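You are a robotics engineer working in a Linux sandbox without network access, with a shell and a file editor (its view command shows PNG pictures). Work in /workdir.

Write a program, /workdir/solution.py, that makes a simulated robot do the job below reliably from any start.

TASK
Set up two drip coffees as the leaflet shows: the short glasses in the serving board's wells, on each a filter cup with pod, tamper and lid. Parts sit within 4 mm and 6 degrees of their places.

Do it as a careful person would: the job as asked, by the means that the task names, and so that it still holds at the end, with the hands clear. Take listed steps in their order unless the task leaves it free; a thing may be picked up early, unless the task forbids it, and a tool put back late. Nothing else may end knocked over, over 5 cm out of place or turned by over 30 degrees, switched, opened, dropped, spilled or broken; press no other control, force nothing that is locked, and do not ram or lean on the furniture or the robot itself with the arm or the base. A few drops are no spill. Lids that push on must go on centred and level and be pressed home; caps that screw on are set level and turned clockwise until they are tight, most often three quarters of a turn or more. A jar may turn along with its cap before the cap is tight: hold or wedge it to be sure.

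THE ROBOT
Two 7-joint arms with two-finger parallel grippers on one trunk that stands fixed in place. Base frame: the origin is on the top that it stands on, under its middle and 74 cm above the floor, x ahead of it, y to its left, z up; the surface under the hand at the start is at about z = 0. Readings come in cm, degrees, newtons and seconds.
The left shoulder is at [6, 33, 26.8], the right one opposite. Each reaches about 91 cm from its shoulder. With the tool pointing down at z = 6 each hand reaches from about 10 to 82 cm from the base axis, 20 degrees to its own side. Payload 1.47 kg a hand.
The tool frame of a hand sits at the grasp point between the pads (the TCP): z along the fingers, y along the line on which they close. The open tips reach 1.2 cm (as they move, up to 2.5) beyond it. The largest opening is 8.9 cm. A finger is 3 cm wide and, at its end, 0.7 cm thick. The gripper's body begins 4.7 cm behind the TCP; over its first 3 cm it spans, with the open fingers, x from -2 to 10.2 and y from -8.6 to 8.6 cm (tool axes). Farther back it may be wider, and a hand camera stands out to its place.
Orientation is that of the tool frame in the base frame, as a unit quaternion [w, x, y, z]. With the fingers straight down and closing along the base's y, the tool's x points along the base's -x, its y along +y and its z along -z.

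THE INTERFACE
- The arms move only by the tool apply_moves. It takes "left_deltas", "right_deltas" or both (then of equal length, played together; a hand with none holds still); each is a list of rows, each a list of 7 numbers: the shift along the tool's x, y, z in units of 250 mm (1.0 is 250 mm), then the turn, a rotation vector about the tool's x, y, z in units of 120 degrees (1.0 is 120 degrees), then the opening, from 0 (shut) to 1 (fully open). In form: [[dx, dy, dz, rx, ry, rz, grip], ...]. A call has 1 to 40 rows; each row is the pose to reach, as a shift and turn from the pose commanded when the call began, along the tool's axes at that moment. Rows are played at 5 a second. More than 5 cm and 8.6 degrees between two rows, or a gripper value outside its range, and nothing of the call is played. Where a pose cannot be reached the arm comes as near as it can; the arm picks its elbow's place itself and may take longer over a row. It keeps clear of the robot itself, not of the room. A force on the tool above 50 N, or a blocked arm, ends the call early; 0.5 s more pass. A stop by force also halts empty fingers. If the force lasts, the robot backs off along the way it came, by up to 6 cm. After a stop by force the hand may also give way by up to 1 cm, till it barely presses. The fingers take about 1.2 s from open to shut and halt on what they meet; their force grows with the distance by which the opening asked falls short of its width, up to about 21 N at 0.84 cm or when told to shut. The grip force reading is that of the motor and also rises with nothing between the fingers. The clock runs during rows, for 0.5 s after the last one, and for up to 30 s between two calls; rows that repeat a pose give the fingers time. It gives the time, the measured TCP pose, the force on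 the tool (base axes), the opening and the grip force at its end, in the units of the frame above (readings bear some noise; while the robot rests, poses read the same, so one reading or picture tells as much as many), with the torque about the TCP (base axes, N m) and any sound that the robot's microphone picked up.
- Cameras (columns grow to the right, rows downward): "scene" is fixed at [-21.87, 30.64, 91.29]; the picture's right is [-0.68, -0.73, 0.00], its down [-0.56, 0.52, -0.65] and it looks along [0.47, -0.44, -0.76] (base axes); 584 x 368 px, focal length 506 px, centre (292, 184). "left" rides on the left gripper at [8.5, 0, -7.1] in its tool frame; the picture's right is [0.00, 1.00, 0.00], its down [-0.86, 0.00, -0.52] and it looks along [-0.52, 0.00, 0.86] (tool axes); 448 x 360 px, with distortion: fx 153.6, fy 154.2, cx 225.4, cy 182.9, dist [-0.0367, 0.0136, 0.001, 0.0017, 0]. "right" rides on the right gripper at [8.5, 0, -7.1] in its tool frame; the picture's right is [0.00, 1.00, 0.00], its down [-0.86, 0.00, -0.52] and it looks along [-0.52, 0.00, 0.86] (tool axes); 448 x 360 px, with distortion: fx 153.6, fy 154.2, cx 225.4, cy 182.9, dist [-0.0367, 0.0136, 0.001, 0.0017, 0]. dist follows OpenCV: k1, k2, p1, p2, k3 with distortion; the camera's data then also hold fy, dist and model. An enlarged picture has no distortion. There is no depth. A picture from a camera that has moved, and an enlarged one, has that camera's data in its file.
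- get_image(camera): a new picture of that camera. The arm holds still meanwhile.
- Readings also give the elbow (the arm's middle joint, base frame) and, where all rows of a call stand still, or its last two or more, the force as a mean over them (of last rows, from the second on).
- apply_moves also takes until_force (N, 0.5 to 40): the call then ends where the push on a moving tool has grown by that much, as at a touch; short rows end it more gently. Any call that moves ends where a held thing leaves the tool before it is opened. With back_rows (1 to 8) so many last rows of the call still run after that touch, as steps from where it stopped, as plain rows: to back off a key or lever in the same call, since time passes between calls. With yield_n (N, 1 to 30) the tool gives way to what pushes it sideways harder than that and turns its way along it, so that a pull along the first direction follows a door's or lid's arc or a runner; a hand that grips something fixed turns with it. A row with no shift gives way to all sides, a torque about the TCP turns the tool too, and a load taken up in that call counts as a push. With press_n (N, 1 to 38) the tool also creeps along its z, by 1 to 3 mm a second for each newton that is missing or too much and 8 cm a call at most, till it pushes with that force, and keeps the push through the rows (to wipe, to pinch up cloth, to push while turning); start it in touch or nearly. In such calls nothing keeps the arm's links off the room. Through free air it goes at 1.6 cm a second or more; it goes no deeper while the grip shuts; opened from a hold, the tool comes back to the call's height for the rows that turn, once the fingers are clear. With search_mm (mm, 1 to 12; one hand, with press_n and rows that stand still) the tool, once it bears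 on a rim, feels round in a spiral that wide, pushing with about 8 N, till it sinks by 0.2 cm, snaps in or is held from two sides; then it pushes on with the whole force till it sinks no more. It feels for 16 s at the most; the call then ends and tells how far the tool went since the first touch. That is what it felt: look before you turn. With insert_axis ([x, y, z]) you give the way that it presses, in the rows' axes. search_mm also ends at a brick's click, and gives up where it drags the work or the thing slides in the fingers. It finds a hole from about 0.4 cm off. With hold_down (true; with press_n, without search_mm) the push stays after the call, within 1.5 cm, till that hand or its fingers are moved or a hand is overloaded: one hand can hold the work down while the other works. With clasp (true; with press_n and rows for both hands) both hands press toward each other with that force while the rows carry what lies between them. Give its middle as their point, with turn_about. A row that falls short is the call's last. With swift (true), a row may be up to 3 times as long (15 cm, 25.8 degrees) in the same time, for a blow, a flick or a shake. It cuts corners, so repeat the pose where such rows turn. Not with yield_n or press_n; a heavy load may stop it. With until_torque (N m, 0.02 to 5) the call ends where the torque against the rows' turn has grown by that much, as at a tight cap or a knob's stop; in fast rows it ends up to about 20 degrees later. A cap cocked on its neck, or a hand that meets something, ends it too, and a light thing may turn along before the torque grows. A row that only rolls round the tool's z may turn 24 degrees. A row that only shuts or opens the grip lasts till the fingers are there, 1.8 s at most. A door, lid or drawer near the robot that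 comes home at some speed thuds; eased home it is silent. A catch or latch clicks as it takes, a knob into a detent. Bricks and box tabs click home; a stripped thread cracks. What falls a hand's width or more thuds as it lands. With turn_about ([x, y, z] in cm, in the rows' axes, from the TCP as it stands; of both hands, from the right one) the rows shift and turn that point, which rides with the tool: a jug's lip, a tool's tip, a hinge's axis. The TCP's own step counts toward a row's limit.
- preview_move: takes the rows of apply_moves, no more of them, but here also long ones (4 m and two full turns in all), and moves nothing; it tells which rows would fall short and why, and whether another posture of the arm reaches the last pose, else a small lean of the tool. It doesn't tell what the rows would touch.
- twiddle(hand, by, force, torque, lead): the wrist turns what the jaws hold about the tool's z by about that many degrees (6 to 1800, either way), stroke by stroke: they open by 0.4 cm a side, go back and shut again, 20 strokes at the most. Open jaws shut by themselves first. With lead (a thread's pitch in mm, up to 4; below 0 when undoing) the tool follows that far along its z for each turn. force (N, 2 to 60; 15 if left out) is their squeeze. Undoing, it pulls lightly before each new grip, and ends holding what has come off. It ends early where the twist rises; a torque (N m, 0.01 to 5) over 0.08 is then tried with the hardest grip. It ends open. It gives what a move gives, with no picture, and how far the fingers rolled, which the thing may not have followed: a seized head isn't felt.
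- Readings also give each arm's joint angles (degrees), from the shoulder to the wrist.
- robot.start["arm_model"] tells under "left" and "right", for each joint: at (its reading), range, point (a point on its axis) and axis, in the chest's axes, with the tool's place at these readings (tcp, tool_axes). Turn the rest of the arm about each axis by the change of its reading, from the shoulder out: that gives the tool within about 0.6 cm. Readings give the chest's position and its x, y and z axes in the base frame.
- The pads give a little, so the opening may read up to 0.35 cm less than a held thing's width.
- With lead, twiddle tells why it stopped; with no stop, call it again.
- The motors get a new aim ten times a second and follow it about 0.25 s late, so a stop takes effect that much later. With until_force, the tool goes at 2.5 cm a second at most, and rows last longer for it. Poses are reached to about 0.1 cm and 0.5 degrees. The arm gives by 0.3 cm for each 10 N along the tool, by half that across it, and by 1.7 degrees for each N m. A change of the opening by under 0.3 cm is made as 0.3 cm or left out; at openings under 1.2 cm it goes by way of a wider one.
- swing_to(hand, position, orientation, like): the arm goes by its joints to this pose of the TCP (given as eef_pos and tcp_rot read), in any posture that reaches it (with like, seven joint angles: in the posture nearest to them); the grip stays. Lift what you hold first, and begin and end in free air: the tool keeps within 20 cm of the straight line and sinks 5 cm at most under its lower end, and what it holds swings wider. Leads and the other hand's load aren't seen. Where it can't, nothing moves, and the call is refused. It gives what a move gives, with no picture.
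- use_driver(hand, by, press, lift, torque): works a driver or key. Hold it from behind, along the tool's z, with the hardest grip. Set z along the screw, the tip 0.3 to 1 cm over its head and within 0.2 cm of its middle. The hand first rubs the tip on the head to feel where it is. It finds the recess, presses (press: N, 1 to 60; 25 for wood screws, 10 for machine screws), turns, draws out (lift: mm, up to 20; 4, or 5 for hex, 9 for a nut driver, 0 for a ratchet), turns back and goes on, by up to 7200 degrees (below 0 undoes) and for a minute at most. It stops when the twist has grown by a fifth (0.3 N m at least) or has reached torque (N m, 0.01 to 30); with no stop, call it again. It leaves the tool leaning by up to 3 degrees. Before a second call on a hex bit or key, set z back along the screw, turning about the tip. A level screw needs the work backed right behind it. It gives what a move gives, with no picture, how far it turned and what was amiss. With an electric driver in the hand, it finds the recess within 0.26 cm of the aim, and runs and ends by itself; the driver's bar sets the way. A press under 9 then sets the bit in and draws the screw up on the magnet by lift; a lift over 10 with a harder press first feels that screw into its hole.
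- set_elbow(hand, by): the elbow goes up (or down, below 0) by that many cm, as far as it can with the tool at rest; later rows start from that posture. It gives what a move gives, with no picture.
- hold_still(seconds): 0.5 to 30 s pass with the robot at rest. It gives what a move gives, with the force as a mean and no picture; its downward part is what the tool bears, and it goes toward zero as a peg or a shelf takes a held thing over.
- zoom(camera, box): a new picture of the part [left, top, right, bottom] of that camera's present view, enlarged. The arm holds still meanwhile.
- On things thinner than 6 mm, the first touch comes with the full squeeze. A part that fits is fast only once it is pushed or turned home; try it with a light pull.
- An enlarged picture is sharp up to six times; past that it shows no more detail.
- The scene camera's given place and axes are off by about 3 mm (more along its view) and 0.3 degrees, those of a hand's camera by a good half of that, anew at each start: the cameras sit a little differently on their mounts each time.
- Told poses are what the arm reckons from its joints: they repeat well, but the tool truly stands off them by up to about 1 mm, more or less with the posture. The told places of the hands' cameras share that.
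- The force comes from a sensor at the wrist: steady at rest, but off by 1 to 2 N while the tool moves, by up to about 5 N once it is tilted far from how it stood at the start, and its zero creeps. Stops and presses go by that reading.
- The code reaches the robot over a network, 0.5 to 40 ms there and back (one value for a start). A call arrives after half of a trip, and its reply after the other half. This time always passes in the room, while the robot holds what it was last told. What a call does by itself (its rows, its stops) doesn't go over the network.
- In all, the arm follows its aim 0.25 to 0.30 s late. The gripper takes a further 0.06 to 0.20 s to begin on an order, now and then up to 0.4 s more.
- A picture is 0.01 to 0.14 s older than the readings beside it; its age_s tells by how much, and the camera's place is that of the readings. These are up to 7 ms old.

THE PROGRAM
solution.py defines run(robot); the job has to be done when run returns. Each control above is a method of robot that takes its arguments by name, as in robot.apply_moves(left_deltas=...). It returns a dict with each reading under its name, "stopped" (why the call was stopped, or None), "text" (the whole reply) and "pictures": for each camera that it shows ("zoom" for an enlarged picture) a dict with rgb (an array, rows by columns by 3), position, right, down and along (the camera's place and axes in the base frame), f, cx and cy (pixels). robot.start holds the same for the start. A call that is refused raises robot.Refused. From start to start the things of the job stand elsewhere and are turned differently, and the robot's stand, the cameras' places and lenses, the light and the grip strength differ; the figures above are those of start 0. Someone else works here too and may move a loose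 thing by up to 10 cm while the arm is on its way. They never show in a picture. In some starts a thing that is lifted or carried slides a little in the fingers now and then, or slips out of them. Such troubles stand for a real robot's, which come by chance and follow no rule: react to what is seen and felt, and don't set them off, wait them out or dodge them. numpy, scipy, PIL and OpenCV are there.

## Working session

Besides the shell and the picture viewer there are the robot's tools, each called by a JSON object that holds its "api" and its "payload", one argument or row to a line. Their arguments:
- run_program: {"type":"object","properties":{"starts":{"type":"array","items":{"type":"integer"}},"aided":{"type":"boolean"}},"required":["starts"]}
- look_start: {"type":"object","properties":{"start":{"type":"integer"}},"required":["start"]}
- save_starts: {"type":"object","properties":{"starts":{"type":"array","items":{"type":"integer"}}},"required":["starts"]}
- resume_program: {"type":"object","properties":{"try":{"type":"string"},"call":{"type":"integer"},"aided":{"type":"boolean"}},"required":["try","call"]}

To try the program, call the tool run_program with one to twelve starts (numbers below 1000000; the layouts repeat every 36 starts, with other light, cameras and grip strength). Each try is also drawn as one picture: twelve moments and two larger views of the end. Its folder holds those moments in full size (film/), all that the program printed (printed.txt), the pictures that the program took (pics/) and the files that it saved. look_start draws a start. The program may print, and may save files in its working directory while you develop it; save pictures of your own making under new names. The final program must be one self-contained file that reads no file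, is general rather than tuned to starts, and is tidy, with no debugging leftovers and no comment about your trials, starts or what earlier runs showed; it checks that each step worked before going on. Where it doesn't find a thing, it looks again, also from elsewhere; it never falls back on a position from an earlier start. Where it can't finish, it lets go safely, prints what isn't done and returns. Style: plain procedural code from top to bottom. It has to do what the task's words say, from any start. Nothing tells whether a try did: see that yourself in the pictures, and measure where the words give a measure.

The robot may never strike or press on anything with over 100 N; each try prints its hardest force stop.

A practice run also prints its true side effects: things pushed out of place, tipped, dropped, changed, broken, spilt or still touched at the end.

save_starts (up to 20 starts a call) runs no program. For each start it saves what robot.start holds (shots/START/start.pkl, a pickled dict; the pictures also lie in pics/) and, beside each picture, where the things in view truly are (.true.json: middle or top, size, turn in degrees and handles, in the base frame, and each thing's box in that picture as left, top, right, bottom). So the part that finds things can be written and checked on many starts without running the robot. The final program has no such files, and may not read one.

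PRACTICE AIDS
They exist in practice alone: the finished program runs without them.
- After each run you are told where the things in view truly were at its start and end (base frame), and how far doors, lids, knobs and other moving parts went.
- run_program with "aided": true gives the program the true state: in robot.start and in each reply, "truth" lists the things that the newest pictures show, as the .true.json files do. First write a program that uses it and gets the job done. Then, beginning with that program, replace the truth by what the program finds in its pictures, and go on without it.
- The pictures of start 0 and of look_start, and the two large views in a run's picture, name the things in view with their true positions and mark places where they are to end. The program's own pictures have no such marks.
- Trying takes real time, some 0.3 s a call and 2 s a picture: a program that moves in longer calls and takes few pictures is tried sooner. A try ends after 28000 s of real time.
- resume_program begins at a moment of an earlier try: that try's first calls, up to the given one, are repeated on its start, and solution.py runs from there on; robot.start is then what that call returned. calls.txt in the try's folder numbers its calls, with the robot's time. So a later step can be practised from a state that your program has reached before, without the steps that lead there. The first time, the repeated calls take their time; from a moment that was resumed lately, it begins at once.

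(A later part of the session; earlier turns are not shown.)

```bash
cd /workdir && cat dev/p4_see.py
```

```text
# ---------------------------------------------------------------- seeing

# The circular edges (radius, height) by which each thing is known.
RINGS = {
    "well": [(2.72, 0.0)],
    "glass": [(2.96, 7.8), (2.72, 7.8), (2.2, 1.1)],
    "cup": [(2.88, 5.8), (2.68, 5.8), (4.2, 0.95)],
    "pod": [(2.3, 1.3), (2.35, 0.8)],
    "tamper": [(2.4, 0.3)],
    "lid": [(3.1, 0.9)],
}
FINE_RINGS = {
    "well": [],
    "glass": [(2.45, 0.0)],
    "cup": [],
    "pod": [(2.05, 1.6), (2.3, 0.3)],
    "tamper": [(2.4, 0.0), (0.66, 2.9)],
    "lid": [(3.1, 0.7), (0.7, 3.0)],
}
# For each part, the usual match of its rings, and the colours on it and round it: (colour, radius, height, least share).
LOOKS = {
    "glass": (0.58, [("green", 2.5, 7.8, 0.5), ("clear", 1.3, 1.1, 0.8), ("green", 3.8, 0.0, 0.6)]),
    "cup": (0.56, [("metal", 2.2, 5.8, 0.8), ("metal", 3.6, 0.95, 0.7), ("green", 5.0, 0.0, 0.4)]),
    "pod": (0.72, [("brown", 1.5, 1.6, 0.9), ("green", 3.2, 0.0, 0.5)]),
    "tamper": (0.88, [("metal", 1.8, 0.3, 0.8), ("green", 3.0, 0.0, 0.7)]),
    "lid": (0.85, [("metal", 2.4, 1.0, 0.7), ("dark", 0.35, 2.6, 0.5), ("green", 3.9, 0.0, 0.55)]),
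}
CAMERA_AT = np.array([8.5, 0.0, -7.1])
CAMERA_AXES = np.array([[0.0, 1.0, 0.0], [-0.856, 0.0, -0.517], [-0.517, 0.0, 0.856]])
TABLE_GRID = np.stack(np.meshgrid(np.arange(-20.0, 130), np.arange(-100.0, 101), [0.0], indexing="ij"), -1)[:, :, 0]


def project(picture, points):
    """The pixels of points in a picture, and whether it shows them above the gripper's body."""
    d = points - picture["position"]
    depth = d @ picture["along"]
    x, y = (d @ picture[side] / np.maximum(depth, 1e-3) for side in ("right", "down"))
    u, v = picture["cx"] + picture["f"] * x, picture["cy"] + picture["f"] * y
    rows, columns = picture["rgb"].shape[:2]
    return u, v, (depth > 0) & (y < 0.72) & (u >= 0) & (v >= 0) & (u <= columns - 1) & (v <= rows - 1)


def sample(picture, layer, points):
    """A layer's values at the points (0 where they are out of view), and which are in view."""
    u, v, seen = project(picture, points)
    return layer[(v * seen + 0.5).astype(int), (u * seen + 0.5).astype(int)] * seen, seen


def camera_at(hand, tcp, axes):
    """The hand camera's whole view from a tool pose."""
    right, down, along = CAMERA_AXES @ axes.T
    return dict(ARMS[hand]["lens"], position=tcp + axes @ CAMERA_AT, right=right, down=down, along=along)


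def hues(rgb):
    """Brightness, green over red and green over blue, the last two as logarithms."""
    red, green, blue = np.moveaxis(np.log(cv2.GaussianBlur(rgb.astype(np.float32), (0, 0), 1) + 3), -1, 0)
    return np.exp(green), green - red, green - blue


def take(robot, hand, box=None):
    """An undistorted picture of a part of the hand's view, with its colours sorted against the table's green."""
    lens = ARMS[hand]["lens"]
    rows, columns = lens["rgb"].shape[:2]
    box = np.clip([0, 0, columns, rows] if box is None else box, [0, 0, 40, 40], [columns - 40, rows - 40, columns, rows])
    picture = robot.zoom(camera=hand, box=[int(b) for b in box])["pictures"]["zoom"]
    _, a, b = hues(lens["rgb"])
    table = (a > 0.15) & (b > 0.05)
    cast = np.median(a[table]) - 0.35, np.median(b[table]) - 0.22
    light, a, b = hues(picture["rgb"])
    a, b = a - cast[0], b - cast[1]
    green, brown = (a > 0.16) & (b > 0.03) & (light > 25), (a < -0.13) & (light > 12)
    dark = light < 0.42 * np.percentile(light, 99.5)
    return dict(picture, green=green, brown=brown, metal=~green & ~brown, clear=~brown, dark=dark,
                paper=(np.abs(a) < 0.12) & (b < 0.24) & (light > 90))


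def take_of(robot, hand, point, size):
    """A picture of a stretch of about this size round a point."""
    view = camera_at(hand, *tool_pose(hand))
    d = point - view["position"]
    depth = max(d @ view["along"], 1.0)
    xy = np.array([d @ view["right"], d @ view["down"]]) / depth
    r2 = min(xy @ xy, 2.0)
    middle = [view["cx"], view["cy"]] + view["f"] * xy * (1 + view["dist"][0] * r2 + view["dist"][1] * r2**2)
    half = view["f"] * size / 2 / depth * np.sqrt(1 + xy**2)
    return take(robot, hand, [*(middle - half), *(middle + half)])


def climb(score, start, spread, rounds=10, count=400):
    """The best-scoring parameters near the start, by drawing samples ever closer round the best ones."""
    random = np.random.default_rng(0)
    mean, cover = np.array(start, float), np.diag(np.square(spread, dtype=float))
    floor = cover * 1e-5
    for _ in range(rounds):
        tries = random.multivariate_normal(mean, cover, count)
        tries[0] = mean
        best = tries[np.argsort(-score(tries))[:count // 10]]
        mean, cover = best[:count // 40].mean(0), 0.85 * np.cov(best.T) + 0.15 * cover + floor
    return mean, score(mean[None])[0]


def fit_outline(pictures, colour, outline, poses):
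    """Finds a flat thing of one colour on the green table, given outline(margin): points just inside and outside it."""

    def score(tries, margin):
        ahead, left = heading(tries[:, 2])[:, None], heading(tries[:, 2] + 90)[:, None]
        base = tries[:, None] * [1, 1, 0]
        total = 0
        for points, sign in zip(outline(margin), (1, -1)):
            world = base + points[:, :1] * ahead + points[:, 1:2] * left + points[:, 2:] * UP
            taken = [sample(p, p[colour].astype(np.int8) - p["green"], world) for p in pictures]
            total = total + sign * (sum(v for v, _ in taken) / (sum(s for _, s in taken) + 1)).mean(1) / 2
        return total

    rough = np.concatenate([score(batch, 2.0) for batch in np.array_split(poses, len(poses) // 4000 + 1)])
    found = [climb(lambda t: score(t, 0.5) + score(t, 1.5), poses[k], (1.5, 1.5, 4), 6, 200) for k in np.argsort(-rough)[:3]]
    (x, y, yaw), value = max(found, key=lambda f: f[1])
    return dict(at=np.array([x, y, 0.0]), yaw=yaw) if value > 0.5 else None


def table_poses(yaws):
    spots = TABLE_GRID[25:115:3, 35:166:3, :2].reshape(-1, 2)
    return np.array([(x, y, yaw) for x, y in spots[on_table(spots)] for yaw in yaws])


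def on_table(points, margin=0.0):
    outline = WORLD["table"]
    return np.array([cv2.pointPolygonTest(outline, (float(p[0]), float(p[1])), True) >= margin for p in points])


def leaflet_outline(margin):
    """In the leaflet's frame, whose origin is the middle of its front foot and whose x runs backward."""
    slope = unit(np.array([LEAFLET_RUN, 0, LEAFLET_TOP]))
    half = LEAFLET_HALF_WIDTH
    edge = [np.array([(0, y, 0) + slope * m for y in np.linspace(-half + 3, half - 3, 7)]
                     + [(0, side * (half - m), 0) + slope * s for side in (-1, 1) for s in (3, 8, 14, 21)])
            for m in (margin, -margin)]
    edge[1][:7, [0, 2]] = -margin, 0
    return edge


def board_outline(margin):
    (a, b), along, across = BOARD_HALF, np.linspace(-0.8, 0.8, 6), (-0.6, 0, 0.6)
    return [np.array([(t * a, side * (b + m), z) for side in (-1, 1) for t in along]
                     + [(side * (a + m), t * b, z) for side in (-1, 1) for t in across])
            for m, z in ((-margin, BOARD_TOP), (margin + 0.4, BOARD_TOP / 2))]


def map_room(pictures):
    """Finds the table's outline, the leaflet, and the wall along the table's edge behind the leaflet."""
    green = np.any([sample(p, p["green"], TABLE_GRID)[0] for p in pictures], 0).astype(np.uint8)
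    _, labels, stats, _ = cv2.connectedComponentsWithStats(cv2.morphologyEx(green, cv2.MORPH_OPEN, np.ones((4, 4))))
    cells = TABLE_GRID[(labels == 1 + stats[1:, cv2.CC_STAT_AREA].argmax()) & (green > 0)]
    WORLD["table"] = cv2.convexHull(cells[:, :2].astype(np.float32))
    WORLD["leaflet"] = fit_outline(pictures, "paper", leaflet_outline, table_poses(np.arange(-130.0, 131, 8)))
    if WORLD["leaflet"]:
        yaws = WORLD["leaflet"]["yaw"] + np.arange(-30, 30, 0.5)
        depth = cells @ heading(yaws).T
        edge = np.percentile(depth, 99.8, axis=0)
        best = (depth > edge - 3).sum(0).argmax()
        WORLD["wall"] = dict(at=heading(yaws[best]) * (edge[best] + 0.5), yaw=yaws[best])


def edge_field(rgb, blur):
    """Edges as complex numbers: twice their direction, and a size near 1 on the crest of any clear edge."""
    smooth = cv2.GaussianBlur(np.log(rgb.astype(np.float32) + 15), (0, 0), blur)
    gradient = cv2.Sobel(smooth, cv2.CV_32F, 1, 0) + 1j * cv2.Sobel(smooth, cv2.CV_32F, 0, 1)
    power = (np.abs(gradient) ** 2).sum(2)
    crest = cv2.dilate(power, np.ones((2 * int(1.5 * blur + 0.5) + 1,) * 2))
    noise = 5 * np.percentile(power[power > 0], 40)
    return ((gradient**2).sum(2) / np.sqrt((power + noise) * (crest + noise))).astype(np.complex64)


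def plan_view(picture, height):
    """The picture's edges as a camera looking straight down from the same place would see them."""
    eye = picture["position"]
    rows, columns = picture["rgb"].shape[:2]
    rays = np.array([picture["along"] + ((u - picture["cx"]) * picture["right"] + (v - picture["cy"]) * picture["down"]) / picture["f"]
                     for u in (0, columns) for v in (0, rows)])
    slopes = np.clip(rays[:, :2] / np.maximum(-rays[:, 2:], 0.05), -1.3, 1.3)
    step = max(1 / picture["f"], 0.05 / (eye[2] - height))
    low = slopes.min(0)
    x, y = np.meshgrid(*(np.arange(a, b + 8 * step, step) for a, b in zip(low, slopes.max(0))))
    u, v, seen = project(picture, eye + np.stack([x, y, -np.ones_like(x)], -1))
    source = cv2.GaussianBlur(picture["rgb"], (0, 0), 0.4 * step * picture["f"])
    flat = cv2.remap(source, u.astype(np.float32), v.astype(np.float32), cv2.INTER_LINEAR, borderMode=cv2.BORDER_REPLICATE)
    return dict(field=edge_field(flat, 0.9) * seen, low=low, step=step, eye=eye)


def upright(plan, kind, height=0.0, rings=None):
    """Places where an upright thing of this kind, standing at this height, matches the edges: (score, base), best first."""
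    rings = rings or RINGS[kind]
    eye, step, low = plan["eye"], plan["step"], plan["low"]
    top, total = eye[2] - height - rings[0][1], 0
    for radius, z in rings:
        depth = eye[2] - height - z
        pixels = radius / depth / step
        offsets = np.arange(-int(pixels) - 2, int(pixels) + 3)
        grid = offsets + 1j * offsets[:, None]
        weight = np.maximum(1 - np.abs(np.abs(grid) - pixels), 0)
        kernel = (weight / weight.sum() * np.exp(2j * np.angle(grid))).astype(np.complex64)
        match = sum(cv2.filter2D(np.ascontiguousarray(part(plan["field"])), -1, np.ascontiguousarray(part(kernel)),
                                 borderType=cv2.BORDER_CONSTANT) for part in (np.real, np.imag))
        scale = top / depth
        aligned = np.column_stack([np.eye(2) * scale, (scale - 1) * low / step])
        total = total + cv2.warpAffine(match, aligned, match.shape[::-1], flags=cv2.INTER_LINEAR | cv2.WARP_INVERSE_MAP) / len(rings)
    span = 2 * int(1.5 / top / step) + 1
    row, column = np.nonzero((total >= cv2.dilate(total, np.ones((span, span)))) & (total > 0.15))
    found = [(float(total[v, u]), np.array([*(eye[:2] + (low + step * np.array([u, v])) * top), height])) for v, u in zip(row, column)]
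    return sorted(found, key=lambda f: -f[0])[:8]


def share(picture, colour, base, radius, height):
    """How much of a level ring round this place shows the colour."""
    values, seen = sample(picture, picture[colour], circle(base, UP, radius, height, 24)[0])
    return values.sum() / max(seen.sum(), 1)


def sightings(picture):
    """The loose parts that a picture shows standing on the table."""
    plan, found = plan_view(picture, 0.0), []
    for kind, (usual, probes) in LOOKS.items():
        for score, at in upright(plan, kind):
            whole = project(picture, circle(at, UP, *RINGS[kind][0], 24)[0])[2].mean() > 0.65
            if whole and score > 0.68 * usual and all(share(picture, c, at, r, z) >= least for c, r, z, least in probes):
                found.append(dict(kind=kind, at=at, score=score / usual))
    return found


def measure(picture, kind, base, axis, shift, tilt, squash=np.eye(3)):
    """Fits a thing's rings to the picture's edges, given its likely base and axis and their leeway: base, axis and match."""
    rings = np.array(RINGS[kind] + FINE_RINGS[kind])
    across = circle(np.zeros(3), axis, np.radians(1), 0.0, 4)[0][:2]
    spread = np.array([*np.broadcast_to(shift, 3), tilt, tilt])
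    field = edge_field(picture["rgb"], 1.2)
    offsets = np.arange(-90, 90.1, 0.5)

    def outline(x):
        points, along = np.concatenate([circle(0.0, unit(axis + x[3:] @ across), r, z, 60) for r, z in rings], 1) @ squash
        return np.array([base + x[:3] + points, along])

    def pixels(points):
        u, v, _ = project(picture, points)
        return u + 1j * v

    points = outline(np.zeros(5))[0] - base
    rays = picture["position"] - base - points
    shown = project(picture, points + base)[2]
    for radius, z in rings if kind != "glass" else []:
        rise = z - points @ axis
        crossing = points + rays * (rise / (rays @ axis))[:, None] - axis * z
        shown &= (rise < 0.01) | (np.linalg.norm(crossing, axis=1) > radius)
    if shown.sum() < 30:
        return base, axis, 0.0

    def scorer(x, blur):
        points, along = outline(x)[:, shown]
        at = pixels(points)
        normal = np.exp(1j * np.angle(1j * (pixels(points + 0.01 * along) - at)))
        slopes = np.array([((pixels(outline(x + 0.01 * e)[0, shown]) - at) / normal).real for e in np.eye(5)]) / 0.01
        spots = (at[:, None] + normal[:, None] * offsets).astype(np.complex64)
        edges = cv2.remap(field.view("2f4").reshape(*field.shape, 2), spots.view("2f4").reshape(*spots.shape, 2), None, cv2.INTER_LINEAR)
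        match = (edges.view(np.complex64)[..., 0] / normal[:, None] ** 2).real
        match = cv2.GaussianBlur(np.maximum(match, 0), (0, 1), 2 * blur).ravel()
        rows = np.arange(len(at)) * len(offsets)

        def score(tries):
            steps = np.clip(2 * ((tries - x) @ slopes - offsets[0]) + 0.5, 0, len(offsets) - 1).astype(int)
            return match[rows + steps].mean(1) - 0.006 * np.square(tries / spread).sum(1)

        return score

    tries = np.random.default_rng(0).normal(size=(12000, 5)) * spread * 1.2
    rough, fits = scorer(np.zeros(5), 2.0)(tries), []
    for _ in range(6):
        x = tries[rough.argmax()]
        rough[np.linalg.norm((tries - x) / spread, axis=1) < 0.8] = -1
        for blur, reach in ((1.5, 0.3), (0.4, 0.1)):
            x, value = climb(scorer(x, blur), x, spread * reach, 8, 240)
        fits.append((value, x))
    value, x = max(fits, key=lambda fit: fit[0])
    return base + x[:3], unit(axis + x[3:] @ across), value
```

```bash
cd /workdir && cat dev/p5_survey.py dev/wrap.py
```

```text
# ---------------------------------------------------------------- finding the things


def look_around(robot):
    """Raises both hands, turns their cameras round to map the room, and sends the arms to their rests."""
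    pictures = []
    for hand in HANDS:
        tcp = tool_pose(hand)[0]
        move(robot, hand, tcp + UP * max(34 - tcp[2], 0))
        pictures.append(take(robot, hand))
        q = posture(hand)
        for roll in np.sign(q[6]) * np.array([40, -70]):
            swing(robot, hand, np.array([*q[:6], roll]))
            pictures.append(take(robot, hand))
        ARMS[hand]["rest"] = posture(hand)
    map_room(pictures)
    if not WORLD["leaflet"]:
        raise RuntimeError("the leaflet was not found, so no way over the table is known to be clear")
    WORLD["board"] = fit_outline(pictures, "brown", board_outline, table_poses(np.arange(0.0, 180, 10)))
    dbg('room', WORLD['leaflet'], WORLD['wall'], WORLD['board'])
    for hand in HANDS:
        before, ARMS[hand]["rest"] = ARMS[hand]["rest"], choose_rest(hand)
        if not park(robot, hand):
            ARMS[hand].update(rest=posture(hand), out=False)


def forget(part):
    WORLD["loose"] = [p for p in WORLD["loose"] if p is not part]


def record(found):
    """Enters sightings in the list of loose parts; of two kinds seen in one place the better match stays."""
    for part in found:
        clash = [p for p in WORLD["loose"]
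                 if apart(p["at"], part["at"]) < PARTS[p["kind"]]["radius"] + PARTS[part["kind"]]["radius"] - 1]
        if on_table([part["at"]], -2)[0] and all(p["score"] < part["score"] for p in clash if p["kind"] != part["kind"]):
            for p in clash:
                forget(p)
            WORLD["loose"].append(part)


def loose(kind):
    """The loose parts of a kind, the surest first."""
    return sorted((p for p in WORLD["loose"] if p["kind"] == kind), key=lambda p: -p["score"])


def lacking(kind):
    """The stacks that are still without their part of this kind."""
    return [stack for stack in WORLD["stacks"] if kind not in stack["parts"]]


def table_spots():
    """Spots all over the table, as far as the arms reach and the leaflet leaves room."""
    spots = TABLE_GRID[24:115:4, 40:161:4].reshape(-1, 3)
    reach = np.min([apart(spots, ARMS[hand]["point"][0]) for hand in HANDS], 0)
    back, side, _ = in_frame(WORLD["leaflet"], spots)
    return spots[on_table(spots, 2) & (reach < 92) & ((back < -1) | (np.abs(side) > LEAFLET_HALF_WIDTH + 1))]


def views_of(spots, used):
    """As few high poses as will show these spots, away from those used before: (hand, posture, TCP, spots shown)."""
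    views = []
    for hand in HANDS:
        for tcp, axes, q, cost in zip(*high_poses(hand, (18.0, 28.0, 38.0, 48.0, 58.0, 64.0), 33, -12)):
            if np.isfinite(cost) and all(apart(tcp, before) > 9 for before in used):
                camera = camera_at(hand, tcp, axes)
                u, v, seen = project(camera, spots)
                steep = lean_of(unit(camera["position"] - spots)) < 42
                views.append((hand, q, tcp, cost, seen & steep & (np.abs(u - camera["cx"]) < 150) & (v > 22) & (v < 185)))
    todo, chosen = np.ones(len(spots), bool), []
    while views:
        *view, _, shown = max(views, key=lambda view: (view[4] & todo).sum() / (1 + 0.1 * view[3]))
        if not (shown & todo).any():
            break
        chosen.append((*view, spots[shown & todo]))
        todo &= ~shown
    return chosen


def survey(robot, spots, used, kinds):
    """Looks down on these spots of the table until every part of these kinds that is still needed has been seen."""
    for hand, q, tcp, shown in views_of(spots, used):
        if all(len(loose(kind)) >= len(lacking(kind)) for kind in kinds):
            break
        used.append(tcp)
        if not travel(robot, hand, q):
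            continue
        u, v, _ = project(camera_at(hand, *tool_pose(hand)), shown)
        for left in (45, 150, 255):
            for top in (0, 85):
                if ((np.abs(u - left - 75) < 62) & (np.abs(v - top - 60) < 50)).any():
                    record(sightings(take(robot, hand, [left, top, left + 150, top + 120])))
    dbg('survey', [(p['kind'], p['at'][:2].round(1).tolist(), round(p['score'], 2)) for p in WORLD['loose']])


def search(robot, kinds, near=None):
    """Looks for parts that are missing: first round a likely place, then all over the table, then from other poses."""
    spots, used = table_spots(), []
    areas = [spots, spots] if near is None else [spots[apart(spots, near) < 15]] * 2 + [spots]
    for area in areas:
        if any(len(loose(kind)) < len(lacking(kind)) for kind in kinds):
            survey(robot, area, used, kinds)


# ================= DEV ONLY =================
import json as _json, time as _time, traceback as _tb
_log = open('dev.log', 'w')
_pics = []
def dbg(*a):
    _log.write(f"[{READINGS.get('clock',0):6.1f}] " + ' '.join(np.array2string(x, precision=2, suppress_small=True) if isinstance(x, np.ndarray) else (f'{x:.2f}' if isinstance(x, float) else str(x)) for x in a) + '\n'); _log.flush()
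_KIND={'short glass':'glass','filter cup':'cup','coffee pod':'pod','coffee tamper':'tamper','filter lid':'lid'}
def terr(kind, at, axis=UP):
    c = []
    for t in SPY.truth or []:
        if _KIND.get(t['name']) == kind:
            c.append((at + axis * PARTS[kind]['height'] / 2 - t['centre'], t['tilt']))
        if kind == 'well' and t['name'] == 'serving board':
            c += [(at - np.array(t['centre']) - UP * 1.2 - s * WELL_OFFSET * heading(t['yaw']), 0) for s in (-1, 1)]
    if not c: return None
    d, tilt = min(c, key=lambda x: np.linalg.norm(x[0]))
    return f"{d.round(2).tolist()}t{tilt}"
class _Spy:
    def dump(s, robot, hand):
        if not s.truth: return
        robot.hold_still(seconds=1.5)
        for cam in ('scene', hand):
            t = robot.get_image(camera=cam).get('truth') or []
            dbg('   TRUTH', cam, [(_KIND[x['name']], x['centre'], x['tilt']) for x in t if x['name'] in _KIND and (x['tilt'] > 2 or np.linalg.norm(np.array(x['centre'][:2]) - WORLD['lost'][:2]) < 14)])
    def judge(s, robot):
        if not s.truth: return
        T = {}
        for cam in ('scene', 'left', 'right'):
            for x in robot.get_image(camera=cam).get('truth') or []: T[x['name'], tuple(x['centre'])] = x
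        dbg('END', [(_KIND.get(x['name'], x['name'][-5:]), x['centre'], x['tilt']) for x in T.values() if x['tilt'] > 1])
    def mark(s, kind, base, axis, found, direction, match):
        import sys
        dbg('  see', kind, sys._getframe(2).f_code.co_name, 'pic', s.pic, 'moved', found - base, 'lean', float(lean_of(direction)), 'match', float(match), 'err', terr(kind, found, direction))
        _pics[-1]['fit'] = dict(kind=kind, base=base.tolist(), axis=axis.tolist(), found=found.tolist(), direction=direction.tolist(), match=float(match))
    def __init__(s, r): s.r = r; s.start = r.start; s.Refused = r.Refused; s.n = 0; s.pic = 0; s.truth = r.start.get('truth')
    def __getattr__(s, name):
        def call(**k):
            s.n += 1
            try: out = getattr(s.r, name)(**k)
            except s.r.Refused as e:
                dbg('REFUSED', s.n, name, str(k)[:200], e); raise
            if name == 'zoom':
                s.pic += 1
                import sys
                f = sys._getframe(1); names = []
                while f and len(names) < 5: names.append(f.f_code.co_name); f = f.f_back
                h = k['camera']
                _pics.append(dict(n=s.pic, call=s.n, hand=h, by=names, truth=out.get('truth'), tcp=READINGS[h+'_eef_pos'], rot=READINGS[h+'_tcp_rot'], opening=READINGS[h+'_opening'], load=(ARMS[h]['load'] or {}).get('kind')))
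                if out.get('truth'): s.truth = out['truth']
            elif name in ('apply_moves', 'swing_to'):
                h = k.get('hand') or ('left' if 'left_deltas' in k else 'right')
                _log.write(f"    #{s.n} {name[:5]} {h[0]} {out[h+'_eef_pos']} q{[round(x) for x in out[h+'_joint angles']]} F{out[h+'_force']} op{out[h+'_opening']} {out[h+'_finger_force']}N {(out['stopped'] or '')[:90]} {' '.join(f'{a}={b}' for a,b in out.items() if 'sound' in a or 'heard' in a or 'short' in a)}\n"); _log.flush()
            return out
        return call
_run = run
def run(robot):
    global SPY
    SPY = _Spy(robot); t = _time.time()
    try: _run(SPY)
    except Exception: dbg('EXC', _tb.format_exc()); print(_tb.format_exc()[-600:])
    finally:
        dbg('real time', _time.time() - t, 'cpu', _time.process_time())
        _json.dump(_pics, open('pics.json', 'w'))
```

```bash
cd /workdir && cat dev/p6_handle.py
```

```text
# ---------------------------------------------------------------- taking a part and setting it down

YAWS = np.arange(0.0, 360, 15)
TILTS = (0, -12, 12, -24, 24, -35, -46)
ASIDE = 8.3  # how far a held part stands off its goal for the camera to see that goal
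RELAY_COST = 25.0


def planned_grip(kind, tilt):
    """An upright part's base and axis in the tool frame, when it is taken with the fingers leaning by tilt."""
    part, axis = PARTS[kind], UP @ tool_axes(0.0, tilt)
    height = max(part["pinch"], part["floor"] - part["bite"] * axis[2] + 1.5 * abs(axis[0]))
    return dict(kind=kind, base=UP * (tip_reach(part["width"]) - part["bite"]) - height * axis, axis=axis)


def tilt_of(grip):
    return np.degrees(np.arctan2(-grip["axis"][0], -grip["axis"][2]))


def approach(hand, grip, base, skip, aside=0.0, yaws=YAWS):
    """The best way down to where the gripped part stands upright on this base: its cost, first posture and lift.

    A way down to a stack begins aside of it, and is made with the part in the hand.
    """
    part, axes = PARTS[grip["kind"]], tool_axes(yaws, tilt_of(grip))
    if apart(base, ARMS[hand]["point"][0]) > 95:
        return np.inf, None, 0.0
    lift = max(tallest() + 1.5 - base[2], part["entry"] + 3.5 if aside else 6.0)
    low = base - axes @ grip["base"]
    path = [low + UP * lift + heading(yaws) * aside, low + UP * lift, low + UP * (part["entry"] if aside and part["into"] == "cup" else 0)]
    q, cost = rate(hand, path[not aside:], axes, part["gape"], grip if aside else None, skip)
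    cost += 4 * shunned(hand, q, 25) + 12 * shunned(hand, q, 5)
    return cost.min() + abs(tilt_of(grip)) / 12, q[cost.argmin()], lift


def seat_of(stack, kind):
    return wells()[stack is WORLD["stacks"][1]] + UP * PARTS[kind]["seat"]


def way_in(hand, grip):
    """The best stack for a gripped part, with the way to it: cost, first posture, lift and stack."""
    kind, ways = grip["kind"], [(np.inf, None, 0.0, None)]
    if abs(tilt_of(grip)) <= PARTS[kind]["tilt"]:
        ways += [(*approach(hand, grip, seat_of(stack, kind), stack, ASIDE), stack) for stack in lacking(kind)]
    return min(ways, key=lambda way: way[0])


def choose(kind):
    """Which part to take next and how: the hand, the part, the grip and the posture over it; None if there is no way."""
    best, choice = np.inf, None
    for tilt in TILTS:
        if best < 3 + abs(tilt) / 6:
            break
        grip = planned_grip(kind, tilt)
        for hand in HANDS:
            ways = [(*approach(hand, grip, part["at"], part), part) for part in loose(kind)[:len(lacking(kind))]]
            cost, q, _, part = min(ways, key=lambda way: way[0])
            if cost < best:
                cost += min(way_in(hand, grip)[0], RELAY_COST)
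            if cost < best:
                best, choice = cost, (hand, part, grip, q)
    dbg('choose', kind, best, *((choice[0], choice[1]['at'], int(round(tilt_of(choice[2]))), choice[3].round()) if choice else ()))
    return choice


def inspect(robot, hand, kind, base, axis=UP, shift=0.4, tilt=4.0, squash=np.eye(3)):
    """Takes a close picture of a thing and measures it: its base and axis, or None if it is not there."""
    radius, height = np.max(RINGS[kind], 0)
    picture = take_of(robot, hand, base + axis * height / 2, 2 * radius + height / 2 + 2 + 3 * shift)
    found, direction, match = measure(picture, kind, base, axis, shift, tilt, squash)
    SPY.mark(kind, base, axis, found, direction, match)
    return (found, direction) if match > 0.3 else None


def check_grip(robot, hand):
    """Measures how the part sits in the fingers now; False if it is gone."""
    if not gripping(hand):
        return False
    grip, (tcp, axes) = ARMS[hand]["load"], tool_pose(hand)
    kind, base, axis = grip["kind"], tcp + axes @ grip["base"], axes @ grip["axis"]
    narrowed = max(1 - READINGS[hand + "_opening"] / SOFT_POD_WIDTH, 0) if kind == "pod" else 0
    squash = np.eye(3) - narrowed * np.outer(axes[:, 1], axes[:, 1])
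    seen = inspect(robot, hand, kind, base, axis, 0.35, 5.0, squash) or inspect(robot, hand, kind, base, axis, 0.9, 14.0, squash)
    if not seen:
        return False
    grip["base"] = (seen[0] - tcp) @ axes
    if PARTS[kind]["height"] * np.linalg.norm(seen[1] - axis) > 0.3:
        grip["axis"] = unit(seen[1] @ axes * [1, 0, 1])
    dbg('   grip', grip['base'], 'tilt', float(tilt_of(grip)))
    return True


def rise(robot, hand, height):
    return move(robot, hand, tool_pose(hand)[0] * [1, 1, 0] + UP * height, step=1.5)


def let_go(robot, hand, opening, height):
    ARMS[hand]["load"] = None
    move(robot, hand, opening=opening)
    rise(robot, hand, height)


def grasp(robot, hand, grip, base, axes, top):
    """From just above a part: goes down round it, closes and goes up to the height top; False if it has no hold."""
    if not move(robot, hand, base - axes @ grip["base"], axes, step=0.4, feel=5):
        ARMS[hand]["load"] = dict(grip)
        move(robot, hand)
        if gripping(hand):
            rise(robot, hand, top)
            return True
    let_go(robot, hand, ARMS[hand]["opening"], top)
    return False


def pick(robot, hand, part, grip, q):
    """Goes to a loose part, makes sure that it is there and at rest, and lifts it."""
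    kind = part["kind"]
    if ARMS[hand]["opening"] != PARTS[kind]["gape"]:
        move(robot, hand, opening=PARTS[kind]["gape"])
    if not travel(robot, hand, q):
        return False
    forget(part)
    WORLD["lost"] = part["at"]
    record(sightings(take_of(robot, hand, part["at"] + UP * PARTS[kind]["height"] / 2, 19)))
    part = next((p for p in loose(kind) if apart(p["at"], part["at"]) < 1.5), None)
    tcp, axes = tool_pose(hand)
    if not part or np.isinf(approach(hand, grip, part["at"], part, yaws=bearing(axes[:, 1])[None] - 90)[0]):
        return False
    tips = tip_reach(PARTS[kind]["gape"]) * axes[2, 2] - 1.5 * abs(axes[2, 0])
    move(robot, hand, (part["at"] - axes @ grip["base"]) * [1, 1, 0] + UP * (tallest() + 1 - tips), step=1.5)
    forget(part)
    seen = inspect(robot, hand, kind, part["at"], tilt=2.0)
    if not seen or apart(seen[0], part["at"]) > 0.8:
        rise(robot, hand, tcp[2])
        return False
    if not grasp(robot, hand, grip, seen[0] * [1, 1, 0], axes, tcp[2]):
        ARMS[hand]["shunned"].append(q)
    return bool(ARMS[hand]["load"])


def held_over(hand, base):
    """The tool pose that sets the held part upright on this base."""
    grip, axes = ARMS[hand]["load"], tool_pose(hand)[1]
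    axes = tool_axes(bearing(axes[:, 1]) - 90, tilt_of(grip))
    return base - axes @ grip["base"], axes


def lower(robot, hand, base, above, beyond=0.4):
    """Brings the held part to just above a place, checks its grip, and lowers it until it bears.

    Returns how far short of the place it stopped, or None if it is no longer held.
    """
    move(robot, hand, *held_over(hand, base + UP * above), step=1.5)
    if not check_grip(robot, hand):
        return None
    move(robot, hand, *held_over(hand, base + UP * above))
    tcp, axes = held_over(hand, base)
    move(robot, hand, tcp - UP * beyond, axes, step=0.15, feel=3)
    dbg('   lowered, short by', float(tool_pose(hand)[0][2] - tcp[2]), 'off', (tool_pose(hand)[0] - tcp)[:2])
    return tool_pose(hand)[0][2] - tcp[2] if gripping(hand) else None


def set_in(robot, hand, stack, q, lift):
    """Sets the held part in its stack, checks by eye that it sits right, and takes it again if it does not."""
    kind = ARMS[hand]["load"]["kind"]
    part, seat = PARTS[kind], seat_of(stack, kind)
    under = seat * [1, 1, 0] + UP * (BOARD_TOP if kind == "glass" else PARTS[part["into"]]["seat"])
    seen = travel(robot, hand, q) and gripping(hand) and inspect(robot, hand, part["into"], under, tilt=1.0)
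    if not seen:
        ARMS[hand]["shunned"].append(q)
        return False
    view, seat = tool_pose(hand), seat + seen[0] - under
    aim = seat - np.clip(stack["offset"], -0.08, 0.08)
    move(robot, hand, *held_over(hand, aim + UP * lift))
    top = tool_pose(hand)[0][2]
    for tries_left in (2, 1, 0):
        if kind == "pod":  # the fingers do not fit into the cup beside it, so it is let go just inside the rim
            short = lower(robot, hand, aim + UP * (part["entry"] - 0.3), 1.2, beyond=0.0)
        else:
            short = lower(robot, hand, aim, part["entry"] + 0.7)
        if short is None or short > 0.45:
            rise(robot, hand, top)
            return False
        grip, axes = ARMS[hand]["load"], tool_pose(hand)[1]
        let_go(robot, hand, part["width"] + (0.7 if kind == "tamper" else 1.8), top)
        move(robot, hand, *view)
        seen = inspect(robot, hand, kind, seat) or inspect(robot, hand, kind, seat + UP * 0.5, shift=0.8, tilt=12.0)
        if not seen:
            return False
        offset = (seen[0] - seat) * [1, 1, 0] + stack["offset"]
        dbg('PLACED', kind, 'rel', seen[0] - seat, 'abs', offset[:2], 'lean', float(lean_of(seen[1])))
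        if (np.linalg.norm(offset) < 0.28 and lean_of(seen[1]) < 4) or kind == "pod" or not tries_left:
            break
        aim = aim - np.clip(0.7 * offset, -0.15, 0.15)
        move(robot, hand, (seen[0] - axes @ grip["base"]) * [1, 1, 0] + UP * top, axes)
        if not grasp(robot, hand, grip, seen[0], axes, top):
            break
    stack["parts"].append(kind)
    if kind in ("glass", "cup"):
        stack["offset"] = offset
    return True


def set_down(robot, hand, onward=True):
    """Sets the held part on a free spot of the table; with onward, on one from which a hand can take it to a stack."""
    grip = ARMS[hand]["load"]
    kind, spots = grip["kind"], table_spots()
    takers = [(h, planned_grip(kind, tilt)) for h in HANDS for tilt in TILTS[:3]]
    taker, next_grip = min(takers, key=lambda t: way_in(*t)[0])
    free = room_gap(spots + UP, grip) - PARTS[kind]["radius"]
    awkward = apart(spots, tool_pose(hand)[0]) / 8 + 3 * np.maximum(7 - free, 0)
    for h, radius in [(hand, 46 + abs(tilt_of(grip)) / 2)] + [(taker, 46)] * onward:
        awkward += np.maximum(np.abs(apart(spots, ARMS[h]["point"][0]) - radius) - 9, 0)
    usable = np.flatnonzero((free > 2.5) & on_table(spots, 8) & (apart(spots, np.zeros(3)) > 18))
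    ways = []
    for spot in spots[usable[np.argsort(awkward[usable])[:30]]]:
        cost, q, _ = approach(hand, grip, spot, grip)
        ways.append((cost + (approach(taker, next_grip, spot, grip)[0] if onward and cost < 20 else 0), q, spot))
        if ways[-1][0] < 2.5 + abs(tilt_of(grip)) / 12:
            break
    for cost, q, spot in sorted(ways, key=lambda way: way[0])[:3]:
        if np.isfinite(cost) and gripping(hand) and travel(robot, hand, q):
            top = tool_pose(hand)[0][2]
            dbg('RELAY', spot, cost)
            if lower(robot, hand, spot, 1.2, beyond=0.7) is None:
                return False
            let_go(robot, hand, PARTS[kind]["gape"], top)
            record([dict(kind=kind, at=spot, score=1.5)])
            return True
    return False


def deliver(robot, hand):
    """Takes the held part to a stack, or else to a spot on the way there."""
    for _ in range(4):
        if not ARMS[hand]["load"] or not check_grip(robot, hand):
            break
        cost, q, lift, stack = way_in(hand, ARMS[hand]["load"])
        if set_in(robot, hand, stack, q, lift) if cost < RELAY_COST else set_down(robot, hand):
            return
    WORLD["lost"] = tool_pose(hand)[0]
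    dbg('LOST', ARMS[hand]['load'], WORLD['lost'])
    SPY.dump(robot, hand)
    if ARMS[hand]["load"] and gripping(hand):
        raise RuntimeError("a part could not be set in")
    let_go(robot, hand, FULL_OPENING, WORLD["lost"][2] + 2)


def run(robot):
    note(robot.start)
    load_arms(robot.start)
    WORLD.update(table=None, wall=None, leaflet=None, board=None, lost=None, loose=[], stacks=[dict(parts=[], offset=np.zeros(3)) for _ in range(2)])
    look_around(robot)
    search(robot, STEPS)
    for kind in STEPS:
        for _ in range(8):
            if not lacking(kind):
                break
            search(robot, [kind], WORLD["lost"])
            choice = loose(kind) and choose(kind)
            if not choice:
                break
            if pick(robot, *choice):
                deliver(robot, choice[0])
        if lacking(kind):
            print("Not done from this step on:", kind)
            break
    for hand in HANDS:
        park(robot, hand)
    SPY.judge(robot)
```

```bash
cd /workdir; cat tmp/sim.py; cat tmp/ed.py; ls runs; ls tmp
```

```text
import glob,pickle,time,sys,os
os.environ['OMP_NUM_THREADS']='1'; os.environ['OPENBLAS_NUM_THREADS']='1'
for f in sorted(glob.glob('/workdir/dev/p[0-9]_*.py')): exec(compile(open(f).read(),f,'exec'))
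np.set_printoptions(suppress=True,precision=1,linewidth=200)
allt=pickle.load(open('/workdir/tmp/allt.pkl','rb'))
KIND={'short glass':'glass','filter cup':'cup','coffee pod':'pod','coffee tamper':'tamper','filter lid':'lid'}
LOG=[]
def dbg(*a): LOG.append(' '.join(f'{x:.2f}' if isinstance(x,float) else str(x) for x in a))
class SPY:
    dump=judge=mark=staticmethod(lambda *a:None)
class Sim:
    class Refused(Exception): pass
    def __init__(s,n):
        s.start=pickle.load(open(f'/workdir/shots/{n%36}/start.pkl','rb')); s.n=n; s.swings=0; s.short=0; s.own=9; s.qs=[]
        s.parts=[dict(kind=KIND[t['name']],at=np.array([*t['centre'][:2],0.])) for t in allt[n%36] if t['name'] in KIND]; s.held={}
        if n>=36:
            r=np.random.default_rng(n)
            for p in r.choice(s.parts,3):
                p['shift']=heading(r.uniform(0,360))*r.uniform(4,10)
    def reply(s,h,q,**k):
        p,R=forward(h,q)[:2]; x,y,z,w=Rotation.from_matrix(R[0]).as_quat()
        if h in s.held: s.held[h][0]['at']=p[0]+R[0]@s.held[h][1]
        s.qs.append((h,q))
        return {h+'_eef_pos':p[0],h+'_tcp_rot':[w,x,y,z],h+'_joint angles':q,'stopped':None,**k}
    def swing_to(s,hand,position,orientation,like): s.swings+=1; return s.reply(hand,np.array(like))
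    def apply_moves(s,until_force=None,**k):
        (name,rows),=k.items(); h=name[:-7]; p,R=tool_pose(h); q=posture(h)
        for r in rows[::3]+rows[-1:]:
            goal=p+R@np.array(r[:3])*25
            if until_force and h in s.held and s.held[h][0]['kind']!='pod': goal=goal+UP*0.4*(r is rows[-1])
            q,ok=solve(h,q,goal,R@Rotation.from_rotvec(np.array(r[3:6])*120,degrees=True).as_matrix()); q=q[0]
            if not ok[0]: s.short+=1
        w=r[6]*8.87; p,R=(x[0] for x in forward(h,q)[:2]); F=0
        if h in s.held and w>PARTS[s.held[h][0]['kind']]['width']:
            part=s.held.pop(h)[0]; part['at'][2]=PARTS[part['kind']]['seat'] if part['at'][2]>.8 else 0
        elif h not in s.held:
            for part in s.parts:
                if w<PARTS[part['kind']]['width'] and np.linalg.norm(part['at']+UP*PARTS[part['kind']]['height']-p)<3.5 and ARMS[h]['load'] and ARMS[h]['load']['kind']==part['kind']: s.held[h]=(part,(part['at']-p)@R)
        if h in s.held: w=PARTS[s.held[h][0]['kind']]['width']; F=20
        return s.reply(h,q,**{h+'_opening':w,h+'_finger_force':F})
def look_around(robot):
    T=allt[robot.n%36]
    for t in T:
        at=np.array([*t['centre'][:2],0])
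        if 'board' in t['name']: WORLD['board']=dict(at=at,yaw=t['yaw'])
        elif 'leaflet' in t['name']: WORLD['leaflet']=dict(at=at-9.65*heading(t['yaw']+90),yaw=t['yaw']+90)
    f=f'/workdir/tmp/world/{robot.n%36}.pkl'
    if os.path.exists(f):
        W=pickle.load(open(f,'rb')); WORLD.update(wall=W['wall'],table=W['table'])
    else:
        L=WORLD['leaflet']; d=heading(L['yaw'])
        WORLD['wall']=dict(at=d*max(L['at']@d+26,*(ARMS[h]['point'][0]@d+11 for h in HANDS)),yaw=L['yaw'])
        pts=[p['at'][:2]+9*heading(a)[:2] for p in robot.parts for a in range(0,360,45)]+[ARMS[h]['point'][0][:2] for h in HANDS]
        WORLD['table']=cv2.convexHull(np.array(pts,np.float32))
    for hand in HANDS:
        tcp=tool_pose(hand)[0]; move(robot,hand,tcp+UP*max(34-tcp[2],0)); q=posture(hand); swing(robot,hand,np.array([*q[:6],-70*np.sign(q[6])])); ARMS[hand]['rest']=posture(hand)
    for hand in HANDS:
        ARMS[hand]['rest']=choose_rest(hand)
        if not park(robot,hand): ARMS[hand].update(rest=posture(hand),out=False); dbg('NOPARK',hand)
def take(robot,hand,box=None): return dict(robot=robot,hand=hand)
def take_of(robot,hand,point,size):
    for p in robot.parts:
        if 'shift' in p and apart(p['at'],point)<2:
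            to=p['at']+p.pop('shift'); me=[x for x in WORLD['loose'] if apart(x['at'],p['at'])<1]
            if room_gap(to[None]+UP,me[0] if me else p)[0]>PARTS[p['kind']]['radius']+2 and on_table([to],5)[0] and min(apart(to,ARMS[h]['point'][0]) for h in HANDS)<86 and min(apart(to,x) for x in [np.zeros(3)]+[ARMS[h]['point'][0] for h in HANDS])>11: p['at']=to
    return dict(robot=robot,hand=hand)
def sightings(pic):
    cam=camera_at(pic['hand'],*tool_pose(pic['hand']))
    return [dict(kind=p['kind'],at=p['at'].copy(),score=1.) for p in pic['robot'].parts if p['at'][2]<.1 and project(cam,p['at'])[2] and lean_of(unit(cam['position']-p['at']))<48]
def inspect(robot,hand,kind,base,axis=UP,*a,**k):
    if kind=='well': return base,UP
    p=min((p for p in robot.parts if p['kind']==kind),key=lambda p:np.linalg.norm(p['at']-base))
    return (p['at'].copy(),axis) if np.linalg.norm(p['at']-base)<1.5 else None
_travel=travel
def travel(robot,hand,goal):
    ok=_travel(robot,hand,goal)
    if not ok: dbg('NOROUTE',hand,posture(hand),goal,'gaps',clearance(hand,[posture(hand),goal],ARMS[hand]['opening'],ARMS[hand]['load']))
    return ok
def one(n,verbose=False):
    LOG.clear(); t=time.time(); r=Sim(n)
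    try: run(r)
    except Exception as e:
        import traceback; dbg('EXC',traceback.format_exc()[-300:])
    done=sum(len(s['parts']) for s in WORLD['stacks'])
    costs=[float(l.split()[2]) for l in LOG if l.startswith('choose')]
    print(n,'done',done,'swings',r.swings,'short',r.short,'relays',sum(l.startswith('RELAY') for l in LOG),'noroute',sum(l.startswith('NOROUTE') for l in LOG),'costs',np.round(costs).astype(int).tolist() if np.isfinite(costs).all() else costs,'t%.0f'%(time.time()-t),flush=True)
    if verbose: print('\n'.join(l[:220] for l in LOG if l.split()[0] in verbose))
    return r
if __name__=='__main__':
    v=sys.argv[2].split(',') if len(sys.argv)>2 else False
    for n in eval(sys.argv[1]): one(n,v)
def sub(path,*pairs):
    s=open(path).read()
    for a,b in pairs:
        assert s.count(a)==1,(path,a,s.count(a))
        s=s.replace(a,b)
    open(path,'w').write(s)
def between(path,a,b,new):
    s=open(path).read(); i=s.index(a); j=s.index(b,i) if b else len(s)
    open(path,'w').write(s[:i]+new+s[j:])
004_start1
005_start0
006_start0
007_start0
008_start0
009_start16
009_start2
009_start8
010_start0
011_start0
012_start1
012_start16
012_start19
012_start2
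012_start28
012_start8
a.txt
allt.pkl
b.txt
c1.py
c2.py
c3.py
cal.py
carve.py
d1.py
d2.py
d3.py
d4.py
d5.py
dist.py
ed.py
k1.py
k2.py
layouts.png
m.png
mont.py
off.py
ov.py
r1.py
reach.py
rect.py
rings.py
scenes0.png
scenes1.png
sim.py
sol_v1.py
t1.py
world
```

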